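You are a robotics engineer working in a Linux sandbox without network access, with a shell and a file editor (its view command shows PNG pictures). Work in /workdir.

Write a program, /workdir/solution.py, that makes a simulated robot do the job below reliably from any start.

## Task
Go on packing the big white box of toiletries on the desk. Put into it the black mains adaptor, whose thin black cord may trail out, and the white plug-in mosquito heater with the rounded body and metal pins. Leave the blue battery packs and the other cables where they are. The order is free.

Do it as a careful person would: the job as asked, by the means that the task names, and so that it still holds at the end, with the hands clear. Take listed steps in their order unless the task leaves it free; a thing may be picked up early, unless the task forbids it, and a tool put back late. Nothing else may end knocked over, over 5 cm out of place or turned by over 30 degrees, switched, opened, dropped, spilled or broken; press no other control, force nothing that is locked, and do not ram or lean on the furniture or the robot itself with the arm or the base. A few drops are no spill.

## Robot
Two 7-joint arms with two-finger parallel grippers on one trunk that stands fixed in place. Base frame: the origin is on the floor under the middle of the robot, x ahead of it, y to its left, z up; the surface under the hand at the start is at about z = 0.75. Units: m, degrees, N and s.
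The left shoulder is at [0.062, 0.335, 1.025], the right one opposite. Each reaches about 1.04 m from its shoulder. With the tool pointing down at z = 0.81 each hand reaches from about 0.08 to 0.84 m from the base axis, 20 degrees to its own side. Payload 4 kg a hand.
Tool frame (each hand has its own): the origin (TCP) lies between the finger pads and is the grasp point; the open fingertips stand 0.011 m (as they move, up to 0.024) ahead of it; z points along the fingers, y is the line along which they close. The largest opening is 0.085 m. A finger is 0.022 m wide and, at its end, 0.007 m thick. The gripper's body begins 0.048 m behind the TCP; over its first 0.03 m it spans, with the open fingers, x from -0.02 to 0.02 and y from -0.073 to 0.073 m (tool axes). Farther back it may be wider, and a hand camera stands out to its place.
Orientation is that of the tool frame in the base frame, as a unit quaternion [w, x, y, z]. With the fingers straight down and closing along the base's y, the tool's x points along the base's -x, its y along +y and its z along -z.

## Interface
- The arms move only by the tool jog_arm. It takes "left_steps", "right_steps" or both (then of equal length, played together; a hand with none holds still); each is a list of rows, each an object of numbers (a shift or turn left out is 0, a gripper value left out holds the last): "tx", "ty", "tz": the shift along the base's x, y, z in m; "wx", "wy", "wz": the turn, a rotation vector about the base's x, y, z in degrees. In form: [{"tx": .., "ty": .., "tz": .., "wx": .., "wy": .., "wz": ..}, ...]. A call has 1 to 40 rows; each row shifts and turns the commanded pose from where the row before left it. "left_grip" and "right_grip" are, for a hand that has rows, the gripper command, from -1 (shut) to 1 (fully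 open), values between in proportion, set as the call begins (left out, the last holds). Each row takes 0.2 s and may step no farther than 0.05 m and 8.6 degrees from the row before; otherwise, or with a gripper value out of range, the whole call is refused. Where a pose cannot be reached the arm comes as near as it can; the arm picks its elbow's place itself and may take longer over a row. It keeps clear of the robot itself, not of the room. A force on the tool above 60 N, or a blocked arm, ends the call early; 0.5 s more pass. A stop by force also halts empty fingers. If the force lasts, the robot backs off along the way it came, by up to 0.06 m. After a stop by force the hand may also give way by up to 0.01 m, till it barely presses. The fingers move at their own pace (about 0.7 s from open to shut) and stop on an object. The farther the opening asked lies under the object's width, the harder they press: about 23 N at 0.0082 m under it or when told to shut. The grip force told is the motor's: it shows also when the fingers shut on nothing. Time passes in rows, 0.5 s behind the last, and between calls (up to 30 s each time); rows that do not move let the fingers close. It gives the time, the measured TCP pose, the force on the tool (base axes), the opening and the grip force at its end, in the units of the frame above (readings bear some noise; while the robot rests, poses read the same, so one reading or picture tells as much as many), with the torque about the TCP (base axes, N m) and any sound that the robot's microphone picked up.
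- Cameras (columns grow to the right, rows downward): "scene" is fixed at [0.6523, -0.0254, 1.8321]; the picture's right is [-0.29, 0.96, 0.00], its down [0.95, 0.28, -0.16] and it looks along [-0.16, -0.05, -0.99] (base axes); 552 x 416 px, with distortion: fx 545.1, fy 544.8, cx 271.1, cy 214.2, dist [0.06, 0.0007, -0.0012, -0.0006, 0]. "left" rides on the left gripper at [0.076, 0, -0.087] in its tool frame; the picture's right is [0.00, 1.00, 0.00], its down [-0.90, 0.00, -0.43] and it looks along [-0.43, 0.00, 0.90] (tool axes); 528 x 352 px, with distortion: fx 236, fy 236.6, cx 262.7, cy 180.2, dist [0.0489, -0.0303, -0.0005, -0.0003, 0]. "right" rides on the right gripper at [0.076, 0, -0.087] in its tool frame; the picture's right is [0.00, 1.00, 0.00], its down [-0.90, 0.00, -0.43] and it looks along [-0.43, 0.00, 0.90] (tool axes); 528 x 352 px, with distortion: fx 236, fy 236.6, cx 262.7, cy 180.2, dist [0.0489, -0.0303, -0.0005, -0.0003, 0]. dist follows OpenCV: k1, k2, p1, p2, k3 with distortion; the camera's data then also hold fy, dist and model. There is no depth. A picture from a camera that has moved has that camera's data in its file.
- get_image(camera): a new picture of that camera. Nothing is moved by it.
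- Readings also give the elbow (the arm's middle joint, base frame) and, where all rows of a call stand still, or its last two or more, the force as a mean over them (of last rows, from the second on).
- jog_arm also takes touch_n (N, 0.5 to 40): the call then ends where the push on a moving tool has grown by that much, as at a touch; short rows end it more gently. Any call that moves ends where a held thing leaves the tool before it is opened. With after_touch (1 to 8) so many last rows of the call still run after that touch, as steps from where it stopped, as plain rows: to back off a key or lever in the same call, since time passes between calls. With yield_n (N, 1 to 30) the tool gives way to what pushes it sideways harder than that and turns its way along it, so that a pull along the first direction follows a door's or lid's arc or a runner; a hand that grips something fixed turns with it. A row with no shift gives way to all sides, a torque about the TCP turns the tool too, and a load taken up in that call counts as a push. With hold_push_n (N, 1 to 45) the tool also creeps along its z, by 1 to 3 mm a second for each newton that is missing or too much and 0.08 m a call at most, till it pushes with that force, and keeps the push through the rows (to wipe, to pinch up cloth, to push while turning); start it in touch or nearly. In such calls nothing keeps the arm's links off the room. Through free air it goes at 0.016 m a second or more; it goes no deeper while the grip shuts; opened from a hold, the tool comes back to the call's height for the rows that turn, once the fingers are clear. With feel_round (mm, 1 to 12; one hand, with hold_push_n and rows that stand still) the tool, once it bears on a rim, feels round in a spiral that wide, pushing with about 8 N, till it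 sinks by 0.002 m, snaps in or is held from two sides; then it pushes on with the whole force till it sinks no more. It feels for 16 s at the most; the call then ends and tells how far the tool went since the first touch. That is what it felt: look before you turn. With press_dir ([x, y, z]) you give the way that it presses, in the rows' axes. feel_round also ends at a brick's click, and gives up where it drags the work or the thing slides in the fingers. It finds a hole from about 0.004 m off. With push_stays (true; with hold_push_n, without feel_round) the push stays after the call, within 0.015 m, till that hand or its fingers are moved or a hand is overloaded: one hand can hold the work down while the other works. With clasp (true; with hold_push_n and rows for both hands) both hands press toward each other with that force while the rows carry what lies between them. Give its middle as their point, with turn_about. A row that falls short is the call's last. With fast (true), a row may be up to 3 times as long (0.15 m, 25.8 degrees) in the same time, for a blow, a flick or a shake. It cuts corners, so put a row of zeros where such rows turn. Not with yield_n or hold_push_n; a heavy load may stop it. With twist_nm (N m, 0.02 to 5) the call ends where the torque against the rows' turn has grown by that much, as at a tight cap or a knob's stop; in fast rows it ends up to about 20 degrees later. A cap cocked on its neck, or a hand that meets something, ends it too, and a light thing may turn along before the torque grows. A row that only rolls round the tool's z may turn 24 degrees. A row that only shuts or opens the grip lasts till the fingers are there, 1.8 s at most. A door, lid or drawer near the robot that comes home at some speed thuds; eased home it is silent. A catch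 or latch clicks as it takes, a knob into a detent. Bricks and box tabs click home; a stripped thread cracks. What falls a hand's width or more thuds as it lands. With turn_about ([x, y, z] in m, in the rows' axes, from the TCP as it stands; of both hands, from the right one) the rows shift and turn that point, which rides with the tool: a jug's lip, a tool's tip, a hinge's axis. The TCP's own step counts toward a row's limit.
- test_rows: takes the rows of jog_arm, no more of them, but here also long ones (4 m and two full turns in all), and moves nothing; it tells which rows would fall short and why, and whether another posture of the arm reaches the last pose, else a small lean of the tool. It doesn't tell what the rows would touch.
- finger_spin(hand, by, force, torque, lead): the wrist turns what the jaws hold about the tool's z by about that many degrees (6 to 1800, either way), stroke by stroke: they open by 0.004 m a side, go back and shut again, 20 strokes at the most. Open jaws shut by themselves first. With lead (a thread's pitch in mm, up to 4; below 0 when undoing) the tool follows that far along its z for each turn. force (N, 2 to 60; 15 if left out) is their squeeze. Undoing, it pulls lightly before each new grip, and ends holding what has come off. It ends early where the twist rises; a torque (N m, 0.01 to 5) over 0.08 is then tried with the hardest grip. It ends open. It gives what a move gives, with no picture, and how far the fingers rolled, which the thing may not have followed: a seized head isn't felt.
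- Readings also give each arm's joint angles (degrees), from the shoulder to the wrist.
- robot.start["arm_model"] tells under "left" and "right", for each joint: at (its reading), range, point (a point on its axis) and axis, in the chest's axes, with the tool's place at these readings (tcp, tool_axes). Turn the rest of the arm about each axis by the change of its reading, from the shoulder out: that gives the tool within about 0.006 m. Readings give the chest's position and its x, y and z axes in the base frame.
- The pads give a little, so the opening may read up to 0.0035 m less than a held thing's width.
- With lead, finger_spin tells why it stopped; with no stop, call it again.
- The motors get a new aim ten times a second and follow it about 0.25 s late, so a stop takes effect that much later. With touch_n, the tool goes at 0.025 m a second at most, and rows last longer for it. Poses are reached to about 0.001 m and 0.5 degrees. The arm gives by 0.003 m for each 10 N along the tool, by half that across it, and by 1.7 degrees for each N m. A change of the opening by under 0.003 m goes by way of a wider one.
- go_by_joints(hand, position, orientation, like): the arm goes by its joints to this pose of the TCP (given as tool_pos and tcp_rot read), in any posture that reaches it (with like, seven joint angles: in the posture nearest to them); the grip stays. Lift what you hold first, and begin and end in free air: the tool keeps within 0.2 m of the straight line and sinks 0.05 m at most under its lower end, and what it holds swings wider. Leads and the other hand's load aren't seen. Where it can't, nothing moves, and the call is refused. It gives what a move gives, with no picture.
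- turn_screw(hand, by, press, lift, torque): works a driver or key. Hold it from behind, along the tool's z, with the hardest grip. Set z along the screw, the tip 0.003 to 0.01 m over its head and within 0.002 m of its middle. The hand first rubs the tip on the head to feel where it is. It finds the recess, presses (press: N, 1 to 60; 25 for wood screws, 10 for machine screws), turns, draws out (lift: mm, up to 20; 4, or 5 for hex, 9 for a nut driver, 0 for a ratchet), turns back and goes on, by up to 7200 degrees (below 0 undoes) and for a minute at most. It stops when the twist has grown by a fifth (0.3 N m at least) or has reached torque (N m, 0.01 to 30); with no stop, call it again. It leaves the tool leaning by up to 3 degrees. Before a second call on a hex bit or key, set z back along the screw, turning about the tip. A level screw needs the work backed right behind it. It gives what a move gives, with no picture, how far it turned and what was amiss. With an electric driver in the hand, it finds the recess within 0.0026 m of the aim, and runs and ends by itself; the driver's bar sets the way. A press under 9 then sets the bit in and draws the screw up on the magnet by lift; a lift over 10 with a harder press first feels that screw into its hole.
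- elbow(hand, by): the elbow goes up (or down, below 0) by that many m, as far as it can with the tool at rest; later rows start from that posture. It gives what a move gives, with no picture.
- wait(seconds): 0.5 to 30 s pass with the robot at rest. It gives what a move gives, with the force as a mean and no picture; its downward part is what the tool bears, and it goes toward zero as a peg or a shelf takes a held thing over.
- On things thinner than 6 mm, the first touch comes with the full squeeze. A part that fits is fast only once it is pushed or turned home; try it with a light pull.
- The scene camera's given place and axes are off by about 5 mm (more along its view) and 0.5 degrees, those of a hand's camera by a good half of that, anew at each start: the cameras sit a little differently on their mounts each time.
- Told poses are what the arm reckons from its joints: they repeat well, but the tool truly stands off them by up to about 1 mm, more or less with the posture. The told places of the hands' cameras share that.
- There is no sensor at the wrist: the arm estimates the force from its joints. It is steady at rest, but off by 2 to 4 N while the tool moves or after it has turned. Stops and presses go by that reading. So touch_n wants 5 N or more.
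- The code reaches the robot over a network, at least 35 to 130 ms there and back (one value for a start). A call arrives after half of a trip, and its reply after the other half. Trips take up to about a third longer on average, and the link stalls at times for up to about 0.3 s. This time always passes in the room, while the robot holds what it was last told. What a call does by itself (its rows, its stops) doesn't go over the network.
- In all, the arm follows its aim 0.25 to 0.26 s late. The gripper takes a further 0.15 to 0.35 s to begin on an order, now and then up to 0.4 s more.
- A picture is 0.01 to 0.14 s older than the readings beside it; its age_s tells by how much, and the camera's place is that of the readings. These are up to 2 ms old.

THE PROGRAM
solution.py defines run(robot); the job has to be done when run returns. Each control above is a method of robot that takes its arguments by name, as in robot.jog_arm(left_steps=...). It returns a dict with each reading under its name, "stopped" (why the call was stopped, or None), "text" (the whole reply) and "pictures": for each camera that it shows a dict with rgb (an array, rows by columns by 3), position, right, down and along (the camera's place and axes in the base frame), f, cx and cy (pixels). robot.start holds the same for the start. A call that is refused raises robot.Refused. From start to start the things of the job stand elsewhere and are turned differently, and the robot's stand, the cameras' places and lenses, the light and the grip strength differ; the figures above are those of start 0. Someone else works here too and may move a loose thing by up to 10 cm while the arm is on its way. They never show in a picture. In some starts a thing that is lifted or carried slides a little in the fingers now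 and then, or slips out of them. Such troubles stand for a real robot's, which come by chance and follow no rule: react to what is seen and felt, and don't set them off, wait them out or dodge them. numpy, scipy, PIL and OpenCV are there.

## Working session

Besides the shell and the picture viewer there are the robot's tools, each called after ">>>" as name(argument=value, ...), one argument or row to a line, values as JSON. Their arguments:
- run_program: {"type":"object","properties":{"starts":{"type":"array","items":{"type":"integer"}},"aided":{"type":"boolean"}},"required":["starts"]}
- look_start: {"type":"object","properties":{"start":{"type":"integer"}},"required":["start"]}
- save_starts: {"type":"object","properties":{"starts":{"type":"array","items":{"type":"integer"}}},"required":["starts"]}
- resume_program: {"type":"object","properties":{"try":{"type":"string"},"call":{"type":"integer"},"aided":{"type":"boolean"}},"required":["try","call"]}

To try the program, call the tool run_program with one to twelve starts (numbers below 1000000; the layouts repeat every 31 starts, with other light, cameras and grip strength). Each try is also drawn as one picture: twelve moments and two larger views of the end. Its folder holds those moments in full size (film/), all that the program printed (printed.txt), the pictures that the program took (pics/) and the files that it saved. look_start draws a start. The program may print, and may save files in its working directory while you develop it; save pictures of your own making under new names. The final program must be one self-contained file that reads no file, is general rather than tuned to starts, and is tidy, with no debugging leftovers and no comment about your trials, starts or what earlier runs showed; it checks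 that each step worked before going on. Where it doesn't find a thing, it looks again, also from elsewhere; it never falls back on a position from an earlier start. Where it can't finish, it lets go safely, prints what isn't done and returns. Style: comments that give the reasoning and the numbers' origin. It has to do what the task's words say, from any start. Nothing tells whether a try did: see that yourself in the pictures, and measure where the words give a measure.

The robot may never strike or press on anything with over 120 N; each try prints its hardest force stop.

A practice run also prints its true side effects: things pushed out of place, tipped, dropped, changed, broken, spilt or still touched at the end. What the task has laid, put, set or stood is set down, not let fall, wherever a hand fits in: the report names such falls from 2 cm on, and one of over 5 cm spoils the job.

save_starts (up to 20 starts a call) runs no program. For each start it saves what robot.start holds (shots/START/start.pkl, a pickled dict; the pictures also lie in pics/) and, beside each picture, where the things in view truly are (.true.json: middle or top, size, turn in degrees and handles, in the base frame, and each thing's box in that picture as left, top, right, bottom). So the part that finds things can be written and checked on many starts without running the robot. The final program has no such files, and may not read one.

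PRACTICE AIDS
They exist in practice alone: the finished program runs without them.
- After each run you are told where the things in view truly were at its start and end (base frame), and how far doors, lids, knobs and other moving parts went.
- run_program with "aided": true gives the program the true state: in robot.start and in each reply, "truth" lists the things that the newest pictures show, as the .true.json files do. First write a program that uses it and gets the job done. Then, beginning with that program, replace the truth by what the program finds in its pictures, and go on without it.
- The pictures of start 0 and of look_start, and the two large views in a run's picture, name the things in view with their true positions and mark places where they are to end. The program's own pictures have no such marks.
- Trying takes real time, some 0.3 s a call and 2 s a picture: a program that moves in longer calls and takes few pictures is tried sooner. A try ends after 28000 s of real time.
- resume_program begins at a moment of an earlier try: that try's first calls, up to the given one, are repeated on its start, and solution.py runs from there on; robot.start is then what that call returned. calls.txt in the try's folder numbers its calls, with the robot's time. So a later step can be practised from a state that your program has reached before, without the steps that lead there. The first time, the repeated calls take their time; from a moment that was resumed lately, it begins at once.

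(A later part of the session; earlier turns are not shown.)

```bash
cd /workdir && ls && cat build.sh && wc -l src/* && cat src/1_head.py src/5_move.py
```

```text
build.sh
dev
pics
runs
shots
solution.py
src
start0
#!/bin/bash
cd /workdir; cat src/[1-6]_*.py > solution.py; [ "$1" = dev ] && cat dev/log_tail.py >> solution.py; [ -n "$2" ] && cat $2 >> solution.py; python3 -c "import ast;ast.parse(open('solution.py').read())" && wc -l solution.py
  146 src/1_head.py
  225 src/2_see.py
  102 src/3_contents.py
  184 src/4_plan.py
  130 src/5_move.py
  352 src/6_job.py
 1139 total
"""Pack the mosquito heater and the mains adaptor into the big white box.

For each of the two: map what already lies in the box, look closely at the thing, choose a
grip and a resting place that suit each other, carry it over, lower it until it touches,
let go, and look that it lies there. Lengths are in m, angles in degrees, base frame.
"""
from collections import namedtuple
from itertools import product

import cv2
import numpy as np
from scipy.spatial.transform import Rotation

# ---------------------------------------------------------------- the room and the robot

DESK_Z = 0.75                              # from the task
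BOX_HALF = np.array([0.1515, 0.114])       # the box measures 0.303 x 0.228 x 0.125 outside
WALL = 0.003                               # thickness of its card, walls and floor
RIM_Z = DESK_Z + 0.125
FLOOR_Z = DESK_Z + WALL
CARRY_Z = RIM_Z + 0.065                    # the TCP; a held thing then passes 0.035 over the rim
WORK_CENTRE, WORK_HALF = (0.62, 0.0), (0.40, 0.55)   # as much of the desk as the arms can serve

SIDE = {"left": 1, "right": -1}
SHOULDER = np.array([0.062, 0.335, 1.025])  # the left one
FULL_OPENING = 0.085
CAMERA = np.array([0.076, 0.0, -0.087])    # the hand's camera in the tool frame
CAMERA_TILT = 25.0                         # so at this pitch of the hand it looks straight down
WRIST = 0.31                               # from the TCP back to the wrist's middle (arm model)
REACH = (0.30, 0.72)                       # shoulder to wrist; folded it is 0.25, stretched 0.735

# A way in which a thing can lie. Its frame: origin under the middle of the body, x along it
# toward the tail (the heater's neck, the adaptor's cord). Parts are (x from, x to, half width).
#   body    what the cameras match, the part to be gripped first
#   extras  thin parts that need room as well
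#   grip_x  where along x the pads go
#   doubt   taken off the match, so that a rare way of lying has to be seen more clearly
Lie = namedtuple("Lie", "body extras height grip_x doubt")
Kind = namedtuple("Kind", "name dark lies")

HEATER = Kind("mosquito heater", False, (
    Lie([(-0.030, 0.030, 0.025), (0.030, 0.042, 0.012)], [(0.042, 0.058, 0.004)], 0.028, 0.0, 0.0),
    Lie([(-0.030, 0.030, 0.015), (0.030, 0.042, 0.012)], [(0.042, 0.058, 0.008)], 0.051, 0.0, 0.1),
))
# The adaptor's pins stand out of a long side, 0.005 from the middle toward the head. A finger
# is 0.022 wide and leans, so the pads go 0.021 toward the cord: at least 0.006 clear of the
# pins, and still on the body.
ADAPTOR = Kind("mains adaptor", True, (
    Lie([(-0.0365, 0.0365, 0.021)], [(-0.009, -0.001, 0.038), (0.0365, 0.050, 0.003)], 0.030, 0.021, 0.0),
    Lie([(-0.0375, 0.0375, 0.016)], [(0.0365, 0.050, 0.003)], 0.060, 0.0, 0.05),
    Lie([(-0.025, 0.025, 0.018)], [], 0.075, 0.0, 0.15),
))

Thing = namedtuple("Thing", "kind lie xy yaw score")
Box = namedtuple("Box", "xy yaw score")    # yaw: the direction of the long side


def turn2(yaw):
    c, s = np.cos(np.radians(yaw)), np.sin(np.radians(yaw))
    return np.array([[c, -s], [s, c]])


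def at_height(xy, z):
    xy = np.asarray(xy, float)
    return np.concatenate([xy, np.broadcast_to(z, xy.shape[:-1])[..., None]], -1)


def grid(half, step):
    """Points of a rectangle round the origin; rows run along x, columns along y."""
    nx, ny = (int(round(h / step)) for h in half)
    return np.stack(np.mgrid[-nx:nx + 1, -ny:ny + 1], -1) * step


def disc(radius, step):
    return (np.linalg.norm(grid((radius, radius), step), axis=-1) <= radius).astype(np.uint8)


def into(frame, xy):
    """Base coordinates to those of a box or a thing."""
    return (np.asarray(xy) - frame.xy) @ turn2(frame.yaw)


def out_of(frame, xy):
    return frame.xy + np.asarray(xy) @ turn2(frame.yaw).T


def box_distance(box, xy):
    """Distance from the outside of the box's walls, below zero within."""
    over = np.abs(into(box, xy)) - BOX_HALF
    return np.linalg.norm(np.maximum(over, 0), axis=-1) + np.minimum(over.max(-1), 0)


def wrap(angle, period=360.0):
    return (angle + period / 2) % period - period / 2


def tool_axes(yaw, pitch):
    """The tool's axes as columns. At (0, 0) it points down, the camera toward the robot.
    The pitch turns it about the closing line and lifts the camera's side."""
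    return Rotation.from_euler("ZY", [yaw, pitch], degrees=True).as_matrix() @ np.diag([-1.0, 1.0, -1.0])


def tip_ahead(opening):
    """The fingertips swing forward as they close, from 0.011 to 0.024 ahead of the TCP."""
    return 0.024 - 0.013 * (opening / FULL_OPENING) ** 2.5


def hand_blocks(opening):
    """The hand as blocks ((x range), (y range), (z range)) in the tool frame, from its
    outline in side views."""
    pad, tip = opening / 2, tip_ahead(opening)
    knuckle, link = pad + 0.034, 0.062 + 0.15 * opening
    blocks = [((-0.020, 0.020), (-0.042, 0.042), (-0.100, -0.052)),      # palm
              ((-0.038, 0.038), (-0.038, 0.038), (-0.220, -0.098)),      # wrist
              ((-0.055, -0.032), (-0.017, 0.017), (-0.123, -0.082))]     # block on its back
    for s in (-1, 1):
        blocks += [((-0.011, 0.011), (s * pad, s * (pad + 0.007)), (tip - 0.040, tip)),
                   ((-0.011, 0.011), (s * pad, s * (pad + 0.014)), (tip - 0.040, tip - 0.007)),
                   ((-0.020, 0.020), (s * max(pad - 0.012, 0), s * knuckle), (tip - 0.066, tip - 0.040)),
                   ((-0.020, 0.020), (s * 0.010, s * max(knuckle, link)), (tip - 0.106, tip - 0.066))]
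    return blocks


CAMERA_BLOCKS = [((0.038, 0.070), (-0.008, 0.008), (-0.128, -0.100)),    # bracket
                 ((0.064, 0.086), (-0.016, 0.016), (-0.117, -0.083)),    # camera
                 ((0.086, 0.099), (-0.016, 0.016), (-0.117, -0.095)),
                 ((0.035, 0.077), (-0.047, 0.047), (-0.172, -0.136))]    # the arm's own sensor head


def block_points(blocks, step):
    """Points on the blocks' faces."""
    found = []
    for block in blocks:
        axes = [np.linspace(a, b, int(abs(b - a) / step) + 2) for a, b in block]
        points = np.stack(np.meshgrid(*axes, indexing="ij"), -1)
        face = np.ones(points.shape[:3], bool)
        face[1:-1, 1:-1, 1:-1] = False
        found.append(points[face])
    return np.concatenate(found)


def tool_pose(readings, hand):
    w, x, y, z = readings[hand + "_tcp_rot"]
    return np.array(readings[hand + "_tool_pos"], float), Rotation.from_quat([x, y, z, w]).as_matrix()


# ---------------------------------------------------------------- moving

class Setback(Exception):
    """A step did not work out; the next try begins with a new look."""


# The force estimate is off by up to 4 N while the tool moves, and by up to 6 N when it turns
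# from rising to sinking. So a way down begins with the firmer touch and ends with the light one.
FIRM_TOUCH, LIGHT_TOUCH = 9.0, 5.0
STILL = {"tz": 0.0}


def other(hand):
    return "left" if hand == "right" else "right"


def park_pose(hand):
    """Out of the other arm's way and the scene camera's, the camera toward the desk's middle."""
    return Pose(np.array([0.38, 0.44 * SIDE[hand], 1.10]), 130 * SIDE[hand], 35)


def viewing_pose(hand, target, eye_z, yaws):
    """The camera over a point of the desk, at the first of the yaws that is in reach. Where
    the arm is too short for that, it looks in from the robot's side."""
    poses = []
    for yaw, pitch in product(np.multiply(yaws, SIDE[hand]), (CAMERA_TILT, 35, 45)):
        back = turn2(yaw)[:, 0] * (eye_z - RIM_Z) * np.tan(np.radians(pitch - CAMERA_TILT))
        poses.append(Pose(at_height(target + back, eye_z) - tool_axes(yaw, pitch) @ CAMERA, yaw, pitch))
    return min(poses, key=lambda pose: max(strain(hand, *pose), 0.9))


def grip_command(opening):
    return float(np.clip(2 * opening / FULL_OPENING - 1, -1, 1))


class Arms:
    """The robot's controls in terms of poses, and its latest readings."""

    def __init__(self, robot):
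        self.robot, self.readings = robot, robot.start

    def look(self, camera):
        return View(camera, self.robot.get_image(camera=camera)["pictures"][camera], self.readings)

    def wait(self, seconds):
        self.readings = self.robot.wait(seconds=seconds)

    def width(self, hand):
        return self.readings[hand + "_width"]

    def pose(self, hand):
        position, axes = tool_pose(self.readings, hand)
        yaw, pitch = np.degrees(np.arctan2([-axes[0, 1], axes[2, 0]], [axes[1, 1], -axes[2, 2]]))
        return Pose(position, own_yaw(hand, yaw), pitch)

    def off(self, hand, pose):
        return np.linalg.norm(self.pose(hand).position - pose.position)

    def rows(self, hand, legs, angle=8.0):
        """Rows along straight lines from the hand's pose. A leg is a pose and the rows' length."""
        rows, (position, axes) = [], tool_pose(self.readings, hand)
        start = np.hstack(self.pose(hand))
        for pose, step in legs:
            end = np.array([*pose.position, own_yaw(hand, pose.yaw), pose.pitch])
            count = max(np.linalg.norm((end - start)[:3]) / step, np.linalg.norm((end - start)[3:]) / angle)
            for point in np.linspace(start, end, int(count) + 2)[1:]:
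                turned = tool_axes(*point[3:])
                turn = Rotation.from_matrix(turned @ axes.T).as_rotvec(degrees=True)
                rows.append(dict(zip(("tx", "ty", "tz", "wx", "wy", "wz"), np.hstack([point[:3] - position, turn]).tolist())))
                position, axes = point[:3], turned
            start = end
        return rows

    def jog(self, rows, **options):
        """Play rows, given by hand, 40 to a call. Gives why they were stopped, or None."""
        count = max(map(len, rows.values()))
        for first in range(0, count, 40):
            steps = {hand + "_steps": (own + [STILL] * count)[first:min(first + 40, count)] for hand, own in rows.items()}
            self.readings = self.robot.jog_arm(**steps, **options)
            if self.readings["stopped"]:
                break
        return self.readings["stopped"]

    def can_follow(self, hand, poses):
        reply = self.robot.test_rows(**{hand + "_steps": self.rows(hand, [(pose, 0.3) for pose in poses], 45.0)})
        return not reply.get(hand + " hand would fall short")

    def rise(self, hand):
        """Straight up to above the rim, slowly over the first 0.02."""
        pose = self.pose(hand)
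        if pose.position[2] < CARRY_Z - 0.01:
            legs = [(raised(pose, min(pose.position[2] + 0.02, CARRY_Z)), 0.008), (raised(pose, CARRY_Z), 0.03)]
            if self.jog({hand: self.rows(hand, legs)}):
                raise Setback(f"the {hand} arm {self.readings['stopped']}")

    def travel(self, hand, pose, opening=None, within=0.006):
        """Through the free air above the rim, while the other arm makes way. The last row stands
        still, so that the arm is at rest for a picture."""
        for side in SIDE:
            self.rise(side)
        options = {} if opening is None else {hand + "_grip": grip_command(opening)}
        for _ in range(2):
            rows = {hand: self.rows(hand, [(pose, 0.045)]) + [STILL]}
            if self.off(other(hand), park_pose(other(hand))) > 0.05:
                rows[other(hand)] = self.rows(other(hand), [(park_pose(other(hand)), 0.045)])
            if self.jog(rows, **options):
                raise Setback(f"the {hand} arm {self.readings['stopped']}")
            if self.off(hand, pose) < within:
                return
        raise Setback(f"the {hand} arm does not get to its pose")

    def park(self):
        for hand in SIDE:
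            if self.off(hand, park_pose(hand)) > 0.05:
                self.travel(hand, park_pose(hand), within=0.05)

    def sink(self, hand, pose, z, force, step=0.005):
        """Over to above the pose, then down to z or until something is touched. True if it is."""
        for _ in range(4):    # a joint at its end cuts such a call short; the arm then finds another posture
            legs = [(raised(pose, self.pose(hand).position[2]), 0.005), (raised(pose, z), step)]
            if self.jog({hand: self.rows(hand, legs)}, touch_n=force):
                return True
            if self.off(hand, raised(pose, z)) < 0.005:
                return False
        raise Setback(f"the {hand} arm does not get down to its pose")

    def set_opening(self, hand, opening):
        self.jog({hand: [STILL]}, **{hand + "_grip": grip_command(opening)})
```

```bash
cd /workdir && cat src/6_job.py
```

```text
# ---------------------------------------------------------------- the job

SURE = 0.55      # from close above the things match by 0.75 to 0.9, anything else by under 0.5
BOX_SEEN = 0.45  # the rim scores 0.6 to 1 where it is, under 0.3 elsewhere
FRESH = 20.0     # seconds for which a map of the contents holds; the soft pouch in the box shifts
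TRIES = 6
VANTAGES = [(0.55, 0.15), (0.55, -0.15), (0.78, 0.33), (0.78, -0.33), (0.36, 0.15), (0.36, -0.15), (0.88, 0.0)]


def nearer_hand(xy):
    return "left" if xy[1] > 0 else "right"


def apart(a, b):
    """How far two poses of the box differ, as a share of what the task allows."""
    return max(np.linalg.norm(a.xy - b.xy) / 0.05, abs(a.yaw - b.yaw) / 30)


class Packer:
    def __init__(self, robot):
        self.arms = Arms(robot)
        self.overview = [View(camera, robot.start["pictures"][camera], robot.start) for camera in ("scene", *SIDE)]
        self.box = None
        self.track = []     # every pose that the box was seen in
        self.contents, self.mapped_at = None, -np.inf
        self.tried = []     # the grips that were chosen for the thing in hand
        self.without = {}   # by a thing's name: the contents when it was last seen on the desk
        self.held = None    # while a thing is in the fingers: the hand, and the pose where it took it

    # ---- finding

    def look_from_above(self, hand, xy, eye_z=1.07, yaws=(135, 180, 90)):
        self.arms.travel(hand, viewing_pose(hand, np.asarray(xy), eye_z, yaws), FULL_OPENING, within=0.05)
        return self.arms.look(hand)

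    def adopt_box(self, box, error=0.0):
        """Take over a good sighting of the box, unless it differs by less than that camera's error."""
        if box.score < BOX_SEEN:
            return False
        if self.box is None:
            self.box = box
        else:    # its two ends are alike, and the map of the contents has to keep its own
            turned = wrap(box.yaw - self.box.yaw, 180)
            if np.linalg.norm(box.xy - self.box.xy) > error or abs(turned) > 3:
                self.box = box._replace(yaw=self.box.yaw + turned)
        self.track.append(self.box)
        return True

    def check_box(self, view):
        """The box may have been moved: it has to be seen where it is thought to be, or anew."""
        if not self.adopt_box(fit_box(view, self.box, 0.015)[0]):
            scene = self.arms.look("scene")
            if not (self.adopt_box(fit_box(scene, self.box, 0.018)[0], 0.018)
                    or self.adopt_box(search_box(scene)) or self.adopt_box(search_box(view))):
                raise Setback("the box is out of sight")

    def searching_views(self):
        """Pictures of the desk, ever more thorough: the latest overview, a new one with the arms
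        out of the way (for three guesses), and then the hands' views from all over the desk."""
        yield self.overview
        self.arms.park()
        self.overview = [self.arms.look(camera) for camera in ("scene", *SIDE)]
        self.adopt_box(search_box(self.overview[0]), 0.018)
        yield from [self.overview] * 3
        for vantage in VANTAGES:
            yield [self.look_from_above(nearer_hand(vantage), vantage, 1.15, (180, 135))]

    def find_on_desk(self, kind):
        """Look from close above at each likely place. None if the thing is nowhere on the desk."""
        shun = []
        for views in self.searching_views():
            if self.box is None and not self.adopt_box(search_box(views[0])):
                continue
            guess = guess_thing(views, kind, self.box, shun)
            if guess.score > 0.25:
                view = self.look_from_above(nearer_hand(guess.xy), guess.xy)
                self.check_box(view)
                thing = find_thing(view, kind, self.box, guess.xy)
                if thing.score > SURE:
                    return thing
                shun.append(guess.xy)
        if self.box is None:
            raise Setback("the box is not to be found")
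        return None

    def see_again(self, view, thing):
        """The thing in a new picture: where it was, or where someone has moved it since."""
        seen = fit_thing(view, thing, self.box)
        if seen.score > SURE and np.linalg.norm(seen.xy - thing.xy) < 0.01 and abs(seen.yaw - thing.yaw) < 10:
            return seen
        seen = find_thing(view, thing.kind, self.box, thing.xy)
        # From very near, the lamp's sheen or a finger can blur the outline. A weak match at the
        # old place shows that it is still there, and the earlier look tells best how it lies.
        return thing if 0.3 < seen.score <= SURE and np.linalg.norm(seen.xy - thing.xy) < 0.012 else seen

    def inspect_box(self, hand):
        """Map the contents from four points, far enough apart for heights to some 0.002."""
        views = []
        for x, y in ((-0.02, 0.06), (0.03, 0.0), (-0.02, -0.06), (-0.02, 0.0)):
            views.append(self.look_from_above(hand, self.box.xy + [x, y * SIDE[hand]], 1.08, (180,)))
            if len(views) == 1:
                self.check_box(views[0])
        if not self.adopt_box(measure_box(views, self.box)):
            raise Setback("the box was not in the same place in all pictures")
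        self.contents, self.mapped_at = map_contents(views, self.box), self.arms.readings["time_s"]

    # ---- picking up

    def choose(self, thing):
        """The best plan that the arm can follow, or None."""
        if not possible_grips(thing, self.box):
            return None
        if self.arms.readings["time_s"] - self.mapped_at > FRESH:
            self.inspect_box(nearer_hand(self.box.xy + 0.5 * thing.xy))
        self.without[thing.kind.name] = self.contents
        later = None
        if thing.kind is HEATER:    # only to leave it room; as it will go in, the cord toward the robot
            later = guess_thing(self.overview, ADAPTOR, self.box, [])._replace(lie=ADAPTOR.lies[0], yaw=180.0)
        plans = plans_leaving_room(self.contents, self.box, thing, later)
        # A grip (hand, turn and pitch) that has failed twice gives way to the others.
        for plan in sorted(plans, key=lambda p: self.tried.count(p.grip[:3]) // 2):
            hand, take = plan.grip.hand, grasp_pose(thing, plan.grip)
            above, give = raised(take, CARRY_Z), release_pose(self.box, plan.place, plan.grip)
            if self.arms.off(other(hand), park_pose(other(hand))) > 0.05:
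                self.arms.travel(hand, above, plan.grip.opening, within=0.05)    # the test minds the other arm
            if self.arms.can_follow(hand, [above, take, above, raised(give, CARRY_Z), give]):
                self.tried.append(plan.grip[:3])
                return plan
        return None

    def slide_clear(self, thing):
        """Too near the wall for the open hand: press on it with shut fingers and draw it away."""
        nudges = np.eye(2) * 0.001
        away = box_distance(self.box, thing.xy + nudges) - box_distance(self.box, thing.xy - nudges)
        away /= np.linalg.norm(away)
        yaw = np.degrees(np.arctan2(away[1], away[0]))    # the hand leans away from the wall
        fingertip = tool_axes(yaw, CAMERA_TILT) @ [-0.011, 0, tip_ahead(0)]
        pose = Pose(at_height(thing.xy, DESK_Z + thing.lie.height) - fingertip, yaw, CAMERA_TILT)
        hand = min(SIDE, key=lambda h: (max(strain(h, *pose), 0.5), h != nearer_hand(thing.xy)))
        if strain(hand, *pose) > 1 or wall_clearance(self.box, pose, 0.0) < 0.004:
            raise Setback(f"no hand gets at the {thing.kind.name}")
        self.arms.travel(hand, raised(pose, CARRY_Z), FULL_OPENING)
        seen = self.see_again(self.arms.look(hand), thing)
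        if np.linalg.norm(seen.xy - thing.xy) > 0.01:
            return seen
        self.arms.set_opening(hand, 0.0)
        self.land(hand, pose, pose.position[2] - 0.012)
        start = self.arms.pose(hand)
        if abs(start.position[2] - pose.position[2]) > 0.009:
            raise Setback(f"the fingers did not land on the {thing.kind.name}")
        # The pads' rubber holds better on the thing than the thing does on the desk.
        goal = start._replace(position=start.position + at_height(0.04 * away, 0.0))
        self.arms.jog({hand: self.arms.rows(hand, [(goal, 0.005)])}, hold_push_n=LIGHT_TOUCH, press_dir=[0.0, 0.0, -1.0])
        self.arms.rise(hand)
        self.arms.set_opening(hand, FULL_OPENING)
        return find_thing(self.arms.look(hand), thing.kind, self.box, thing.xy)

    def go_down_to(self, thing, grip):
        """Bring the open fingers round the thing, looking from above and again from just over it.
        Gives the thing as last seen, and whether the hand went all the way."""
        hand, above = grip.hand, raised(grasp_pose(thing, grip), CARRY_Z)
        if self.arms.off(hand, above) > 0.004 or abs(self.arms.width(hand) - grip.opening) > 0.003:
            self.arms.travel(hand, above, grip.opening)
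        for gap in (0.045, 0.0):
            view = self.arms.look(hand)
            if gap:
                self.check_box(view)
            seen = self.see_again(view, thing)
            pose = grasp_pose(seen, grip)
            if (seen.score < SURE or seen.lie is not thing.lie or np.linalg.norm(seen.xy - thing.xy) > 0.012
                    or abs(wrap(seen.yaw - thing.yaw)) > 12 or wall_clearance(self.box, pose, grip.opening) < 0.003):
                return seen, False
            thing = seen
            if self.arms.sink(hand, pose, pose.position[2] + gap, FIRM_TOUCH):
                raise Setback(f"the hand met something on its way down to the {thing.kind.name}")
        return thing, True

    def pick_up(self, thing):
        for _ in range(TRIES):
            if thing.score < SURE:
                break
            plan = self.choose(thing)
            if plan is None:
                thing = self.slide_clear(thing)
                continue
            hand = plan.grip.hand
            thing, arrived = self.go_down_to(thing, plan.grip)
            if arrived:
                self.held = hand, self.arms.pose(hand)
                self.arms.set_opening(hand, 0.0)
                # The pads give by up to 0.0035; a pad on the pins reads much wider.
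                if abs(self.arms.width(hand) - width_of(thing.lie)) > 0.006:
                    raise Setback(f"the fingers did not close on the {thing.kind.name}'s body")
                self.arms.rise(hand)
                self.check_hold()
                return thing, plan
        raise Setback(f"the {thing.kind.name} is not where it was seen")

    # ---- setting down

    def check_hold(self):
        if self.held and self.arms.width(self.held[0]) < 0.012:    # narrower than any part but cord and pins
            raise Setback("it slipped out of the fingers")

    def land(self, hand, pose, lowest):
        """Down to just above a pose and then on, gently, until something bears the hand."""
        self.arms.sink(hand, pose, pose.position[2] + 0.012, FIRM_TOUCH)
        self.check_hold()
        self.arms.sink(hand, pose, lowest, LIGHT_TOUCH, step=0.002)
        self.check_hold()

    def let_go(self, hand):
        opening = min(self.arms.width(hand) + RELEASE, FULL_OPENING)
        self.arms.set_opening(hand, opening)
        if self.arms.width(hand) < opening - 0.004:    # they open late at times
            self.arms.set_opening(hand, opening)
        self.held = None
        self.arms.rise(hand)

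    def put_in(self, thing, grip, place):
        """Set the held thing down at that place, or else at the next best. Gives the place."""
        hand, shun = grip.hand, []
        for _ in range(4):
            planned = release_pose(self.box, place, grip)
            if self.arms.can_follow(hand, [raised(planned, CARRY_Z), planned]):
                self.arms.travel(hand, raised(planned, CARRY_Z))
                self.check_hold()
                self.check_box(self.arms.look(hand))
                pose = release_pose(self.box, place, grip)
                if np.linalg.norm(pose.position - planned.position) > 0.02:    # the box has moved
                    continue
                self.land(hand, pose, FLOOR_Z + grip.offset[2] - 0.003)
                # Much too high, it is the hand that has met something, and the thing would fall.
                if self.arms.pose(hand).position[2] < pose.position[2] + 0.018:
                    self.let_go(hand)
                    return place
                self.arms.rise(hand)
            shun.append(place)
            place = best_place(self.contents, self.box, thing, grip, rest_maps(self.contents, thing), shun)
            if place is None:
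                break
        raise Setback(f"the {thing.kind.name} finds no place in the box")

    def free_hands(self):
        """After a setback: what is still held goes back to where it was taken from."""
        if not self.held:
            return
        hand, pose = self.held
        self.arms.wait(1.0)    # fingers that have lost their thing take 0.7 s to shut
        if self.arms.width(hand) > 0.002 and self.arms.off(hand, pose) > 0.01:
            self.arms.travel(hand, raised(pose, CARRY_Z))
            self.arms.sink(hand, pose, pose.position[2] + 0.012, FIRM_TOUCH)
            self.arms.sink(hand, pose, pose.position[2] - 0.003, LIGHT_TOUCH, step=0.002)
        self.let_go(hand)

    # ---- the whole of it

    def has_arrived(self, kind, hand, where=True):
        """Whether the box holds the thing, by a new map of it against the one from before."""
        self.inspect_box(hand)
        return kind.name in self.without and heap_grew(self.without[kind.name], self.contents, kind, where)

    def try_packing(self, kind):
        """True if the thing is then seen in the box."""
        self.free_hands()
        thing = self.find_on_desk(kind)
        if thing is None:    # it may have slipped out over the box
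            return self.has_arrived(kind, nearer_hand(self.box.xy))
        thing, plan = self.pick_up(thing)
        place = self.put_in(thing, plan.grip, plan.place)
        if kind is ADAPTOR:    # looked for after the hand has left, in case the cord hung on a finger
            self.arms.park()
            view = self.arms.look("scene")
            self.check_box(view)
            if dark_body_at(view, self.box, place):
                return True
        return self.has_arrived(kind, plan.grip.hand, np.linalg.norm(CELLS - place.xy, axis=-1) < 0.06)

    def comes_to_rest(self):
        """The soft pouch can go on shifting its neighbours for a minute or two after the box was
        touched. The job holds only once all lies still."""
        self.arms.park()
        view = self.arms.look("scene")
        for _ in range(60):
            self.arms.wait(2.0)
            before, view = view, self.arms.look("scene")
            self.check_box(view)
            if not stirred(before, view, self.box):
                return True
        return False

    def draw_box_to(self, goal):
        """Take the box by the middle of a wall and slide it. The wall that faces the way is the
        best, since the pads bear little torque."""
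        ways = []
        for hand, facing, turn in product(SIDE, (0, 90, 180, 270), (-90, 90)):
            normal = turn2(facing)[:, 0]
            take, give = (Pose(at_height(out_of(box, normal * BOX_HALF), RIM_Z - 0.005), box.yaw + facing + turn, 0)
                          for box in (self.box, goal))
            effort = max(strain(hand, *raised(pose, CARRY_Z)) for pose in (take, give))
            swing = abs(own_yaw(hand, give.yaw) - own_yaw(hand, take.yaw))
            if effort < 1 and swing < 90:
                ways.append((0.02 * effort - abs(into(self.box, goal.xy) @ normal), hand, take, give))
        if not ways:
            raise Setback("no hand gets at the box's rim")
        _, hand, take, give = min(ways, key=lambda way: way[0])
        self.arms.travel(hand, raised(take, CARRY_Z), 0.045)
        if not self.arms.sink(hand, take, take.position[2], FIRM_TOUCH):
            self.arms.set_opening(hand, 0.0)
            self.arms.jog({hand: self.arms.rows(hand, [(give, 0.005)], angle=2.0)}, touch_n=25.0)
            self.let_go(hand)

    def leave_in_order(self):
        """Wait until all lies still, with the box where it belongs. The pouch can walk it over
        the desk little by little; one single jump is somebody else's doing, and stays."""
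        home, still = self.track[0], self.comes_to_rest()
        if max(map(apart, self.track, self.track[1:])) > 0.7 * apart(home, self.box):
            home = self.box
        for _ in range(3):
            if apart(home, self.box) > 0.8:
                self.draw_box_to(home)
                still = self.comes_to_rest()
        if apart(home, self.box) > 1:
            raise Setback("the box does not stay in its place")
        if not still:
            raise Setback("things in the box are still shifting")


def run(robot):
    packer, undone = Packer(robot), []
    # The heater first: the adaptor's cord sweeps over the desk and then lies across the rim.
    for kind in (HEATER, ADAPTOR):
        packer.tried.clear()
        for _ in range(TRIES):
            try:
                if packer.try_packing(kind):
                    print(f"The {kind.name} lies in the box.")
                    break
                print(f"The {kind.name} is not seen in the box.")
            except (Setback, robot.Refused) as setback:
                print(f"Setback with the {kind.name}: {setback}.")
        else:
            undone.append(f"the {kind.name} is not known to be in the box")
    try:
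        packer.free_hands()
        packer.arms.park()
        if packer.box is not None:
            packer.leave_in_order()
    except (Setback, robot.Refused) as setback:
        undone.append(str(setback))
    for what in undone:
        print(f"Not done: {what}.")
```

```bash
cd /workdir && cat src/4_plan.py src/3_contents.py; cat dev/log_tail.py
```

```text
# ---------------------------------------------------------------- choosing a grip and a place

Pose = namedtuple("Pose", "position yaw pitch")

# How a hand holds a thing. The pitch stays from the desk to the box, so the thing stays level.
#   turn     the hand's yaw less the thing's
#   offset   the TCP in the thing's frame, from the middle of its underside
#   aside    how far the open hand is moved along the closing line, away from the box
Grip = namedtuple("Grip", "hand turn pitch offset aside opening cost")
Place = namedtuple("Place", "xy yaw height cost")    # in the box's frame
Plan = namedtuple("Plan", "cost grip place")

RELEASE = 0.012     # the fingers open by just this much in the box
CLEARANCE = 0.007   # from the walls: the cameras sit up to 0.004 off, the arm 0.001 to 0.002


def width_of(lie):
    return 2 * lie.body[0][2]


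def own_yaw(hand, yaw):
    """The yaw as that arm gets to it. From the start, the last joint lets each hand turn by
    300 degrees toward its own side and hardly at all toward the other."""
    return wrap(yaw - 150 * SIDE[hand]) + 150 * SIDE[hand]


def strain(hand, position, yaw, pitch):
    """0 for a pose well within reach, 1 and more for one beyond it."""
    wrist = position - WRIST * tool_axes(yaw, pitch)[:, 2]
    distance = np.linalg.norm(wrist - SHOULDER * [1, SIDE[hand], 1], axis=-1)
    twist = abs(own_yaw(hand, yaw) - 150 * SIDE[hand])
    return np.maximum(np.maximum(distance - REACH[1], REACH[0] - distance) / 0.04 + 1, max(twist / 30 - 4, 0))


def raised(pose, z):
    return pose._replace(position=at_height(pose.position[:2], z))


def hand_points(opening, yaw, pitch):
    return block_points(hand_blocks(opening) + CAMERA_BLOCKS, 0.008) @ tool_axes(yaw, pitch).T


def wall_clearance(box, pose, opening):
    """How far the hand, outside the box, stays from its walls."""
    points = pose.position + hand_points(opening, pose.yaw, pose.pitch)
    return np.maximum(box_distance(box, points[:, :2]), points[:, 2] - RIM_Z - 0.003).min()


def grasp_pose(thing, grip):
    xy = out_of(thing, grip.offset[:2] + [0, grip.aside])
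    return Pose(at_height(xy, DESK_Z + grip.offset[2]), thing.yaw + grip.turn, grip.pitch)


def release_pose(box, place, grip):
    yaw = box.yaw + place.yaw
    xy = out_of(box, place.xy) + turn2(yaw) @ grip.offset[:2]
    return Pose(at_height(xy, FLOOR_Z + place.height + grip.offset[2]), yaw + grip.turn, grip.pitch)


def fit_grip(thing, box, hand, turn, pitch):
    """That way of gripping the thing where it lies, or None if it is out of reach or the box
    is in the way."""
    width, axes = width_of(thing.lie), tool_axes(turn, pitch)
    tip = tip_ahead(width)
    # The fingers' lowest corner stays 0.005 above the desk, or takes the top 0.025 of a tall thing.
    z = max(0.005, thing.lie.height - 0.025) - tip * axes[2, 2] + 0.011 * abs(axes[2, 0])
    offset = np.array([thing.lie.grip_x - (tip - 0.011) * axes[0, 2], 0, z])
    # Each finger gets 0.012 of play. Near the box the play on its side is given up to 0.006,
    # first by a narrower opening and then by moving the hand aside.
    for cost, (play, aside) in enumerate(((0.012, 0), (0.008, 0), (0.012, 0.006), (0.012, -0.006),
                                          (0.017, 0.011), (0.017, -0.011))):
        grip = Grip(hand, turn, pitch, offset, aside, min(width + 2 * play, FULL_OPENING), 0)
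        pose = grasp_pose(thing, grip)
        effort = max(strain(hand, *pose), strain(hand, *raised(pose, CARRY_Z)))
        if effort < 1 and wall_clearance(box, pose, grip.opening) > CLEARANCE:
            return grip._replace(cost=0.1 * cost + 0.5 * effort + abs(pitch - CAMERA_TILT) / 40)
    return None


def highest(image, footprint):
    return cv2.dilate(image, footprint.astype(np.uint8), borderType=cv2.BORDER_REPLICATE)


def rest_map(contents, thing, yaw):
    """For the thing over each cell: the height at which it lands, and what speaks against it.
    A cost of 1 stands for about 0.005 of settling after it is let go."""
    lie, local = thing.lie, grid((0.066, 0.066), CELL) @ turn2(yaw)
    body, whole = part_distance(lie.body[:1], local), part_distance(lie.body + lie.extras, local)
    # Necks and pins are some 0.006 higher than the underside.
    height = np.maximum(highest(contents.height, body < -0.002), highest(contents.height, whole < 0.003) - 0.006)
    # It stays put if something bears it beyond its middle in every direction. The map draws
    # things up to two cells too wide, which is taken off here.
    solid = cv2.erode(contents.height, disc(2 * CELL, CELL))
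    borne = np.min([highest(solid, (body < -0.002) & (local @ turn2(way)[:, 0] > 0.005))
                    for way in range(0, 360, 45)], axis=0)
    cost = (height - borne) / 0.005 + height / 0.05 + 8 * ramp(height, 0.035, 0.05)    # no high piles
    cost += 4 * correlate(contents.loose, whole < 0.004)
    for reach, weight in ((0.0, 4.0), (0.012, 2.0), (0.03, 1.0)):    # restless things come nearer
        cost += weight * highest(contents.restless, body < reach)
    near_restless = blur(contents.restless, 0.035 / CELL)
    cost += 3 * near_restless
    if thing.kind is ADAPTOR:    # the cord's loop comes down some 0.09 behind it
        index = ((CELLS - CELLS[0, 0] + 0.09 * turn2(yaw)[:, 0]) / CELL).astype(np.float32)
        cost += 4 * cv2.remap(near_restless, index[..., 1], index[..., 0], cv2.INTER_NEAREST)
    return height, (cost + highest(cost, np.ones((3, 3)))) / 2    # the aim is good to about a cell


def best_place(contents, box, thing, grip, rests, shun=()):
    """Where that grip sets the thing down best, or None. rests: rest_map's results by yaw."""
    lie, best = thing.lie, None
    outline = np.array([(x, y * half, 0) for x0, x1, half in lie.body + lie.extras for x in (x0, x1) for y in (-1, 1)])
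    for yaw, (height, cost) in rests.items():
        spin = Rotation.from_euler("z", yaw, degrees=True).as_matrix()
        tcp = spin @ grip.offset
        hand = tcp + hand_points(width_of(lie) + RELEASE, yaw + grip.turn, grip.pitch)
        # All that goes under the rim needs room within the walls, even if it lands 0.015 lower.
        points = np.vstack([outline @ spin.T, hand[np.argsort(hand[:, 2])]])
        last = np.searchsorted(points[:, 2], RIM_Z - FLOOR_Z + 0.015 - height) - 1
        farthest = np.maximum(CELLS + np.maximum.accumulate(points[:, :2])[last],
                              -CELLS - np.minimum.accumulate(points[:, :2])[last])
        room = (BOX_HALF - WALL - farthest).min(-1)
        effort = strain(grip.hand, at_height(out_of(box, CELLS + tcp[:2]), CARRY_Z),
                        box.yaw + yaw + grip.turn, grip.pitch)
        allowed = (room > CLEARANCE) & (effort < 1)
        for place in shun:
            allowed &= np.linalg.norm(CELLS - place.xy, axis=-1) > 0.03
        allowed[1::2] = allowed[:, 1::2] = False
        if not allowed.any():
            continue

        # The fingers are not to land before the thing does, nor to open against anything.
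        low = hand[hand[:, 2] < hand[:, 2].min() + 0.045]
        index = np.argwhere(allowed)[:, None] + np.round(low[:, :2] / CELL).astype(int)
        under = tuple(np.moveaxis(np.clip(index, 0, np.subtract(height.shape, 1)), -1, 0))
        overlap = (contents.height[under] - low[:, 2]).max(1) - height[allowed]
        total = (cost + 0.5 * effort + ramp(room, 0.02, CLEARANCE))[allowed]
        total += np.maximum(overlap + 0.002, 0) / 0.004 + 2 * (contents.restless[under] * (low[:, 2] < 0.025)).max(1)
        # A small turn keeps the cord from winding round the hand.
        swing = own_yaw(grip.hand, box.yaw + yaw + grip.turn) - own_yaw(grip.hand, thing.yaw + grip.turn)
        total += abs(swing) / (120 if thing.kind is ADAPTOR else 400)
        i = np.argmin(total)
        if best is None or total[i] < best.cost:
            best = Place(CELLS[allowed][i], yaw, float(height[allowed][i]), float(total[i]))
    return best


def rest_maps(contents, thing):
    return {yaw: rest_map(contents, thing, yaw) for yaw in range(0, 360, 15)}


def possible_grips(thing, box):
    grips = (fit_grip(thing, box, *way) for way in product(SIDE, (0, 180), (10, 25, 40)))
    return [grip for grip in grips if grip is not None]


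def ranked_plans(contents, box, thing):
    """The ways to pack the thing, the best first."""
    rests = rest_maps(contents, thing)
    pairs = [(grip, best_place(contents, box, thing, grip, rests)) for grip in possible_grips(thing, box)]
    return sorted((Plan(grip.cost + place.cost, grip, place) for grip, place in pairs if place), key=lambda p: p.cost)


def with_thing(contents, thing, place, margin):
    """The contents as they will be with the thing set down, and a margin round it."""
    covered = part_distance(thing.lie.body + thing.lie.extras, into(place, CELLS)) < margin
    return contents._replace(height=np.where(covered, np.float32(place.height + thing.lie.height), contents.height))


def plans_leaving_room(contents, box, thing, later):
    """The box has few good places. If another thing is to follow, whichever of the two gains
    more by it has the first choice."""
    plans = ranked_plans(contents, box, thing)
    theirs = ranked_plans(contents, box, later) if plans and later else []
    if not theirs:
        return plans
    left_over = ranked_plans(with_thing(contents, thing, plans[0].place, 0.006), box, later)
    if left_over and left_over[0].cost < theirs[0].cost + 0.5:
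        return plans
    modest = ranked_plans(with_thing(contents, later, theirs[0].place, 0.012), box, thing)
    if modest and (not left_over or modest[0].cost + theirs[0].cost < plans[0].cost + left_over[0].cost):
        return modest + plans
    return plans


# ---------------------------------------------------------------- what lies in the box

CELL = 0.003
CELLS = grid(BOX_HALF - WALL, CELL)        # the box's floor, in the box's frame

# Maps over CELLS.
#   height    above the box's floor
#   restless  0 to 1: the soft pouch, and whatever moved between the pictures
#   loose     0 to 1: bottles, caps and the comb, which roll or slide; the cartons are white
Contents = namedtuple("Contents", "height restless loose")


def smoothest(cost, slope=0.15, jump=0.8):
    """The best layer for each cell of a cost volume, preferring that of its neighbours
    (semi-global matching). This carries heights from the edges over plain white card."""
    total = np.zeros_like(cost)
    for axis, way in product((0, 1), (1, -1)):
        path = None
        for line, result in zip(np.moveaxis(cost, axis, 0)[::way], np.moveaxis(total, axis, 0)[::way]):
            if path is None:
                path = line
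            else:
                least = path.min(-1, keepdims=True)
                come = np.minimum(path, least + jump)
                come[:, 1:] = np.minimum(come[:, 1:], path[:, :-1] + slope)
                come[:, :-1] = np.minimum(come[:, :-1], path[:, 1:] + slope)
                path = line + come - least
            result += path
    return total.argmin(-1)


def mean_of_seen(views, box, points, images):
    """Each view's image at points in the box, which views see them, and their mean."""
    seen, values = map(np.array, zip(*(view.read(points, image) for view, image in zip(views, images))))
    seen &= np.array([box_distance(box, view.passing(points, RIM_Z)) < -0.005 for view in views])
    return values, seen, (values * seen).sum(0) / np.maximum(seen.sum(0), 1)


def map_contents(views, box):
    """There is no depth, so each cell takes the height at which the views agree about it."""
    xy = out_of(box, grid(np.abs(CELLS[0, 0]), CELL / 2))
    levels = np.arange(-0.002, 0.075, 0.002, dtype=np.float32)
    # Only fine detail is compared: the hand's shadow wanders from picture to picture.
    details = [np.tanh((blur(view.light, 0.7) - blur(view.light, 3)) / 0.06) for view in views]
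    costs = []
    for level in levels:
        values, seen, mean = mean_of_seen(views, box, at_height(xy, FLOOR_Z + level), details)
        spread = (np.abs(values - mean) * seen).sum(0) / np.maximum(seen.sum(0) - 1, 1)
        # What fewer than two views see costs 0.3, about as much as plain card with its grain.
        costs.append((blur(spread, 1.3) + 0.03) / (blur(seen.sum(0) >= 2, 1.3) + 0.1))
    costs = np.dstack(costs)
    chosen = smoothest(costs + 1.2 * levels)    # where nothing tells, the lower height is the likelier
    height = cv2.medianBlur(np.maximum(levels[chosen], 0), 5)
    height = cv2.morphologyEx(height, cv2.MORPH_OPEN, disc(0.007, CELL / 2))    # narrower peaks are mismatches
    misfit = blur(np.take_along_axis(costs, chosen[..., None], -1)[..., 0], 4)

    points = at_height(xy, FLOOR_Z + height)
    lilac, yellow, light = (mean_of_seen(views, box, points, [getattr(view, name) for view in views])[2]
                            for name in ("lilac", "yellow", "light"))
    lilac, yellow, light = (m - np.median(m) for m in (lilac, yellow, light))
    loose = np.maximum(ramp(light, -0.45, -0.75), ramp(yellow, 0.15, 0.30))
    loose = cv2.morphologyEx(loose, cv2.MORPH_OPEN, np.ones((7, 7)))    # not the dark gaps between cartons
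    pouch = ramp(blur(np.clip(lilac, -0.02, 0.05) * (1 - loose), 4), 0.012, 0.024)
    restless = np.maximum(pouch, ramp(misfit, 0.38, 0.50))
    return Contents(*(m[::2, ::2].astype(np.float32) for m in (height, restless, loose)))


def measure_box(views, guess):
    """The box as one hand's camera sees it. The rim's known size tells by how much that camera
    sits off its told height; the views are put right by that."""
    error = np.median([fit_box(view, guess, 0.012)[1] for view in views])
    for view in views:
        view.eye[2] += error
    xy, yaw, score = zip(*(fit_box(view, guess, 0.009)[0] for view in views))
    return Box(np.median(xy, axis=0), np.median(yaw), min(score))


def dark_body_at(view, box, place):
    """Whether the picture shows, about that place, a black patch too wide for a comb or a bottle."""
    xy = out_of(box, place.xy + grid((0.05, 0.05), 0.002))
    seen, light = view.read(at_height(xy, FLOOR_Z + place.height + 0.025), view.light)
    card = np.percentile(view.read(at_height(out_of(box, CELLS), FLOOR_Z + 0.02), view.light)[1], 75)
    dark = (seen & (light < card - 0.6)).astype(np.uint8)
    return cv2.erode(dark, disc(0.016, 0.002), borderValue=0).any()


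def heap_grew(before, after, kind, where=True):
    """Whether the box holds a new patch as wide and high as a good part of the thing."""
    rise = cv2.morphologyEx(after.height - before.height, cv2.MORPH_OPEN, disc(0.007, CELL))
    new = (rise > 0.012) & (after.restless < 0.5) & where
    x0, x1, half = kind.lies[0].body[0]
    return new.sum() * CELL ** 2 > 0.35 * (x1 - x0) * 2 * half


def stirred(before, after, box):
    """Whether anything in the box has moved between two pictures from the same place. The grain
    changes the light by under 0.12; a carton's edge that shifts by 0.002 changes some 4 cm2."""
    points = at_height(out_of(box, CELLS), FLOOR_Z + 0.02)
    seen, change = after.read(points, blur(after.light - before.light, 1.3))
    return (seen & (np.abs(change - np.median(change)) > 0.12)).sum() * CELL ** 2 > 0.0003




# ======== dev logging
import pickle as _pk, sys as _sys, time as _time
_LOG = []
_TXT = []
_print = print
def _say(*a): _TXT.append(' '.join(str(x) for x in a))
def print(*a): _say(*a); _print(*a)
_look = Arms.look
def _caller(n=2):
    f = _sys._getframe(n); names = []
    while f and len(names) < 3:
        if f.f_code.co_name not in ('<listcomp>', '<genexpr>', '<lambda>', '_w'): names.append(f.f_code.co_name)
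        f = f.f_back
    return '<'.join(names)
def _l(self, camera):
    v = _look(self, camera)
    _LOG.append(dict(tag=_caller(), cam=camera, pic=v.picture, state={k: x for k, x in self.readings.items() if k not in ('pictures', 'truth', 'text', 'arm_model')}))
    _say('   pic', len(_LOG) - 1, camera, _caller())
    return v
Arms.look = _l
_jog = Arms.jog
def _j(self, rows, **o):
    t0 = self.readings['time_s']; hand = next(iter(rows))
    s = _jog(self, rows, **o); r = self.readings; p = self.pose(hand)
    _say('   %6.1f %s %-38s %s y%.0f p%.0f w%.4f g%.0f F%s %s' % (r['time_s'], hand[0] + '+ '[len(rows) < 2] + '%2d' % max(map(len, rows.values())), _caller(), p.position.round(4), p.yaw, p.pitch, r[hand + '_width'], r[hand + '_grip_force'], r[hand + '_force'], (r['stopped'] or '')[:60]))
    return s
Arms.jog = _j
def _fmt(x):
    if isinstance(x, Thing): return 'Thing(%s L%d %s %.0f s=%.2f)' % (x.kind.name, x.kind.lies.index(x.lie), x.xy.round(4), x.yaw, x.score)
    if isinstance(x, Box): return 'Box(%s %.1f s=%.2f)' % (np.round(x.xy, 4), x.yaw, x.score)
    if isinstance(x, Grip): return 'Grip(%s t%d p%d aside %.3f open %.3f c=%.2f)' % (x.hand, x.turn, x.pitch, x.aside, x.opening, x.cost)
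    if isinstance(x, Place): return 'Place(%s %d h=%.3f c=%.2f)' % (x.xy.round(3), x.yaw, x.height, x.cost)
    if isinstance(x, Plan): return 'Plan(%.2f %s %s)' % (x.cost, _fmt(x.grip), _fmt(x.place))
    if isinstance(x, Contents): return 'Contents'
    if isinstance(x, (list, tuple)): return '[' + ', '.join(_fmt(y) for y in x[:2]) + ']'
    return str(x)
_EV = []
def _wrap(f, name, keep=False):
    def _w(*a, **k):
        r = f(*a, **k); _say(' *', name, _fmt(r))
        if keep: _EV.append((name, len(_LOG), _plain(r)))
        return r
    return _w
def _plain(x):
    if isinstance(x, Thing): return dict(kind=x.kind.name, lie=x.kind.lies.index(x.lie), xy=x.xy, yaw=x.yaw, score=x.score)
    if isinstance(x, Plan): return [x.cost, _plain(x.grip), _plain(x.place)]
    if hasattr(x, '_asdict'): return dict(x._asdict())
    if isinstance(x, (list, tuple)): return [_plain(y) for y in x]
    return x
for _n in ('guess_thing', 'find_thing', 'measure_box', 'map_contents', 'ranked_plans', 'heap_grew', 'dark_body_at', 'stirred'):
    globals()[_n] = _wrap(globals()[_n], _n, True)
for _n in ('choose', 'put_in', 'pick_up', 'see_again'):
    setattr(Packer, _n, _wrap(getattr(Packer, _n), _n, True))
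Arms.can_follow = _wrap(Arms.can_follow, 'can_follow')
_adopt = Packer.adopt_box
def _a(self, box, *a):
    r = _adopt(self, box, *a); _say(' * box', _fmt(box), r); _EV.append(('box', len(_LOG), _plain(self.box))); return r
Packer.adopt_box = _a
_rest = Packer.comes_to_rest
def _r(self):
    t = self.arms.readings['time_s']; r = _rest(self); _print('rest', r, 'after %.0f s' % (self.arms.readings['time_s'] - t), 'dark', [e[2] for e in _EV if e[0] == 'dark_body_at']); return r
Packer.comes_to_rest = _r
_run = run
def run(robot):
    try: _run(robot)
    finally:
        open('log.txt', 'w').write('\n'.join(_TXT) + '\n'); _pk.dump(_LOG, open('log.pkl', 'wb')); _pk.dump(_EV, open('events.pkl', 'wb'))
```

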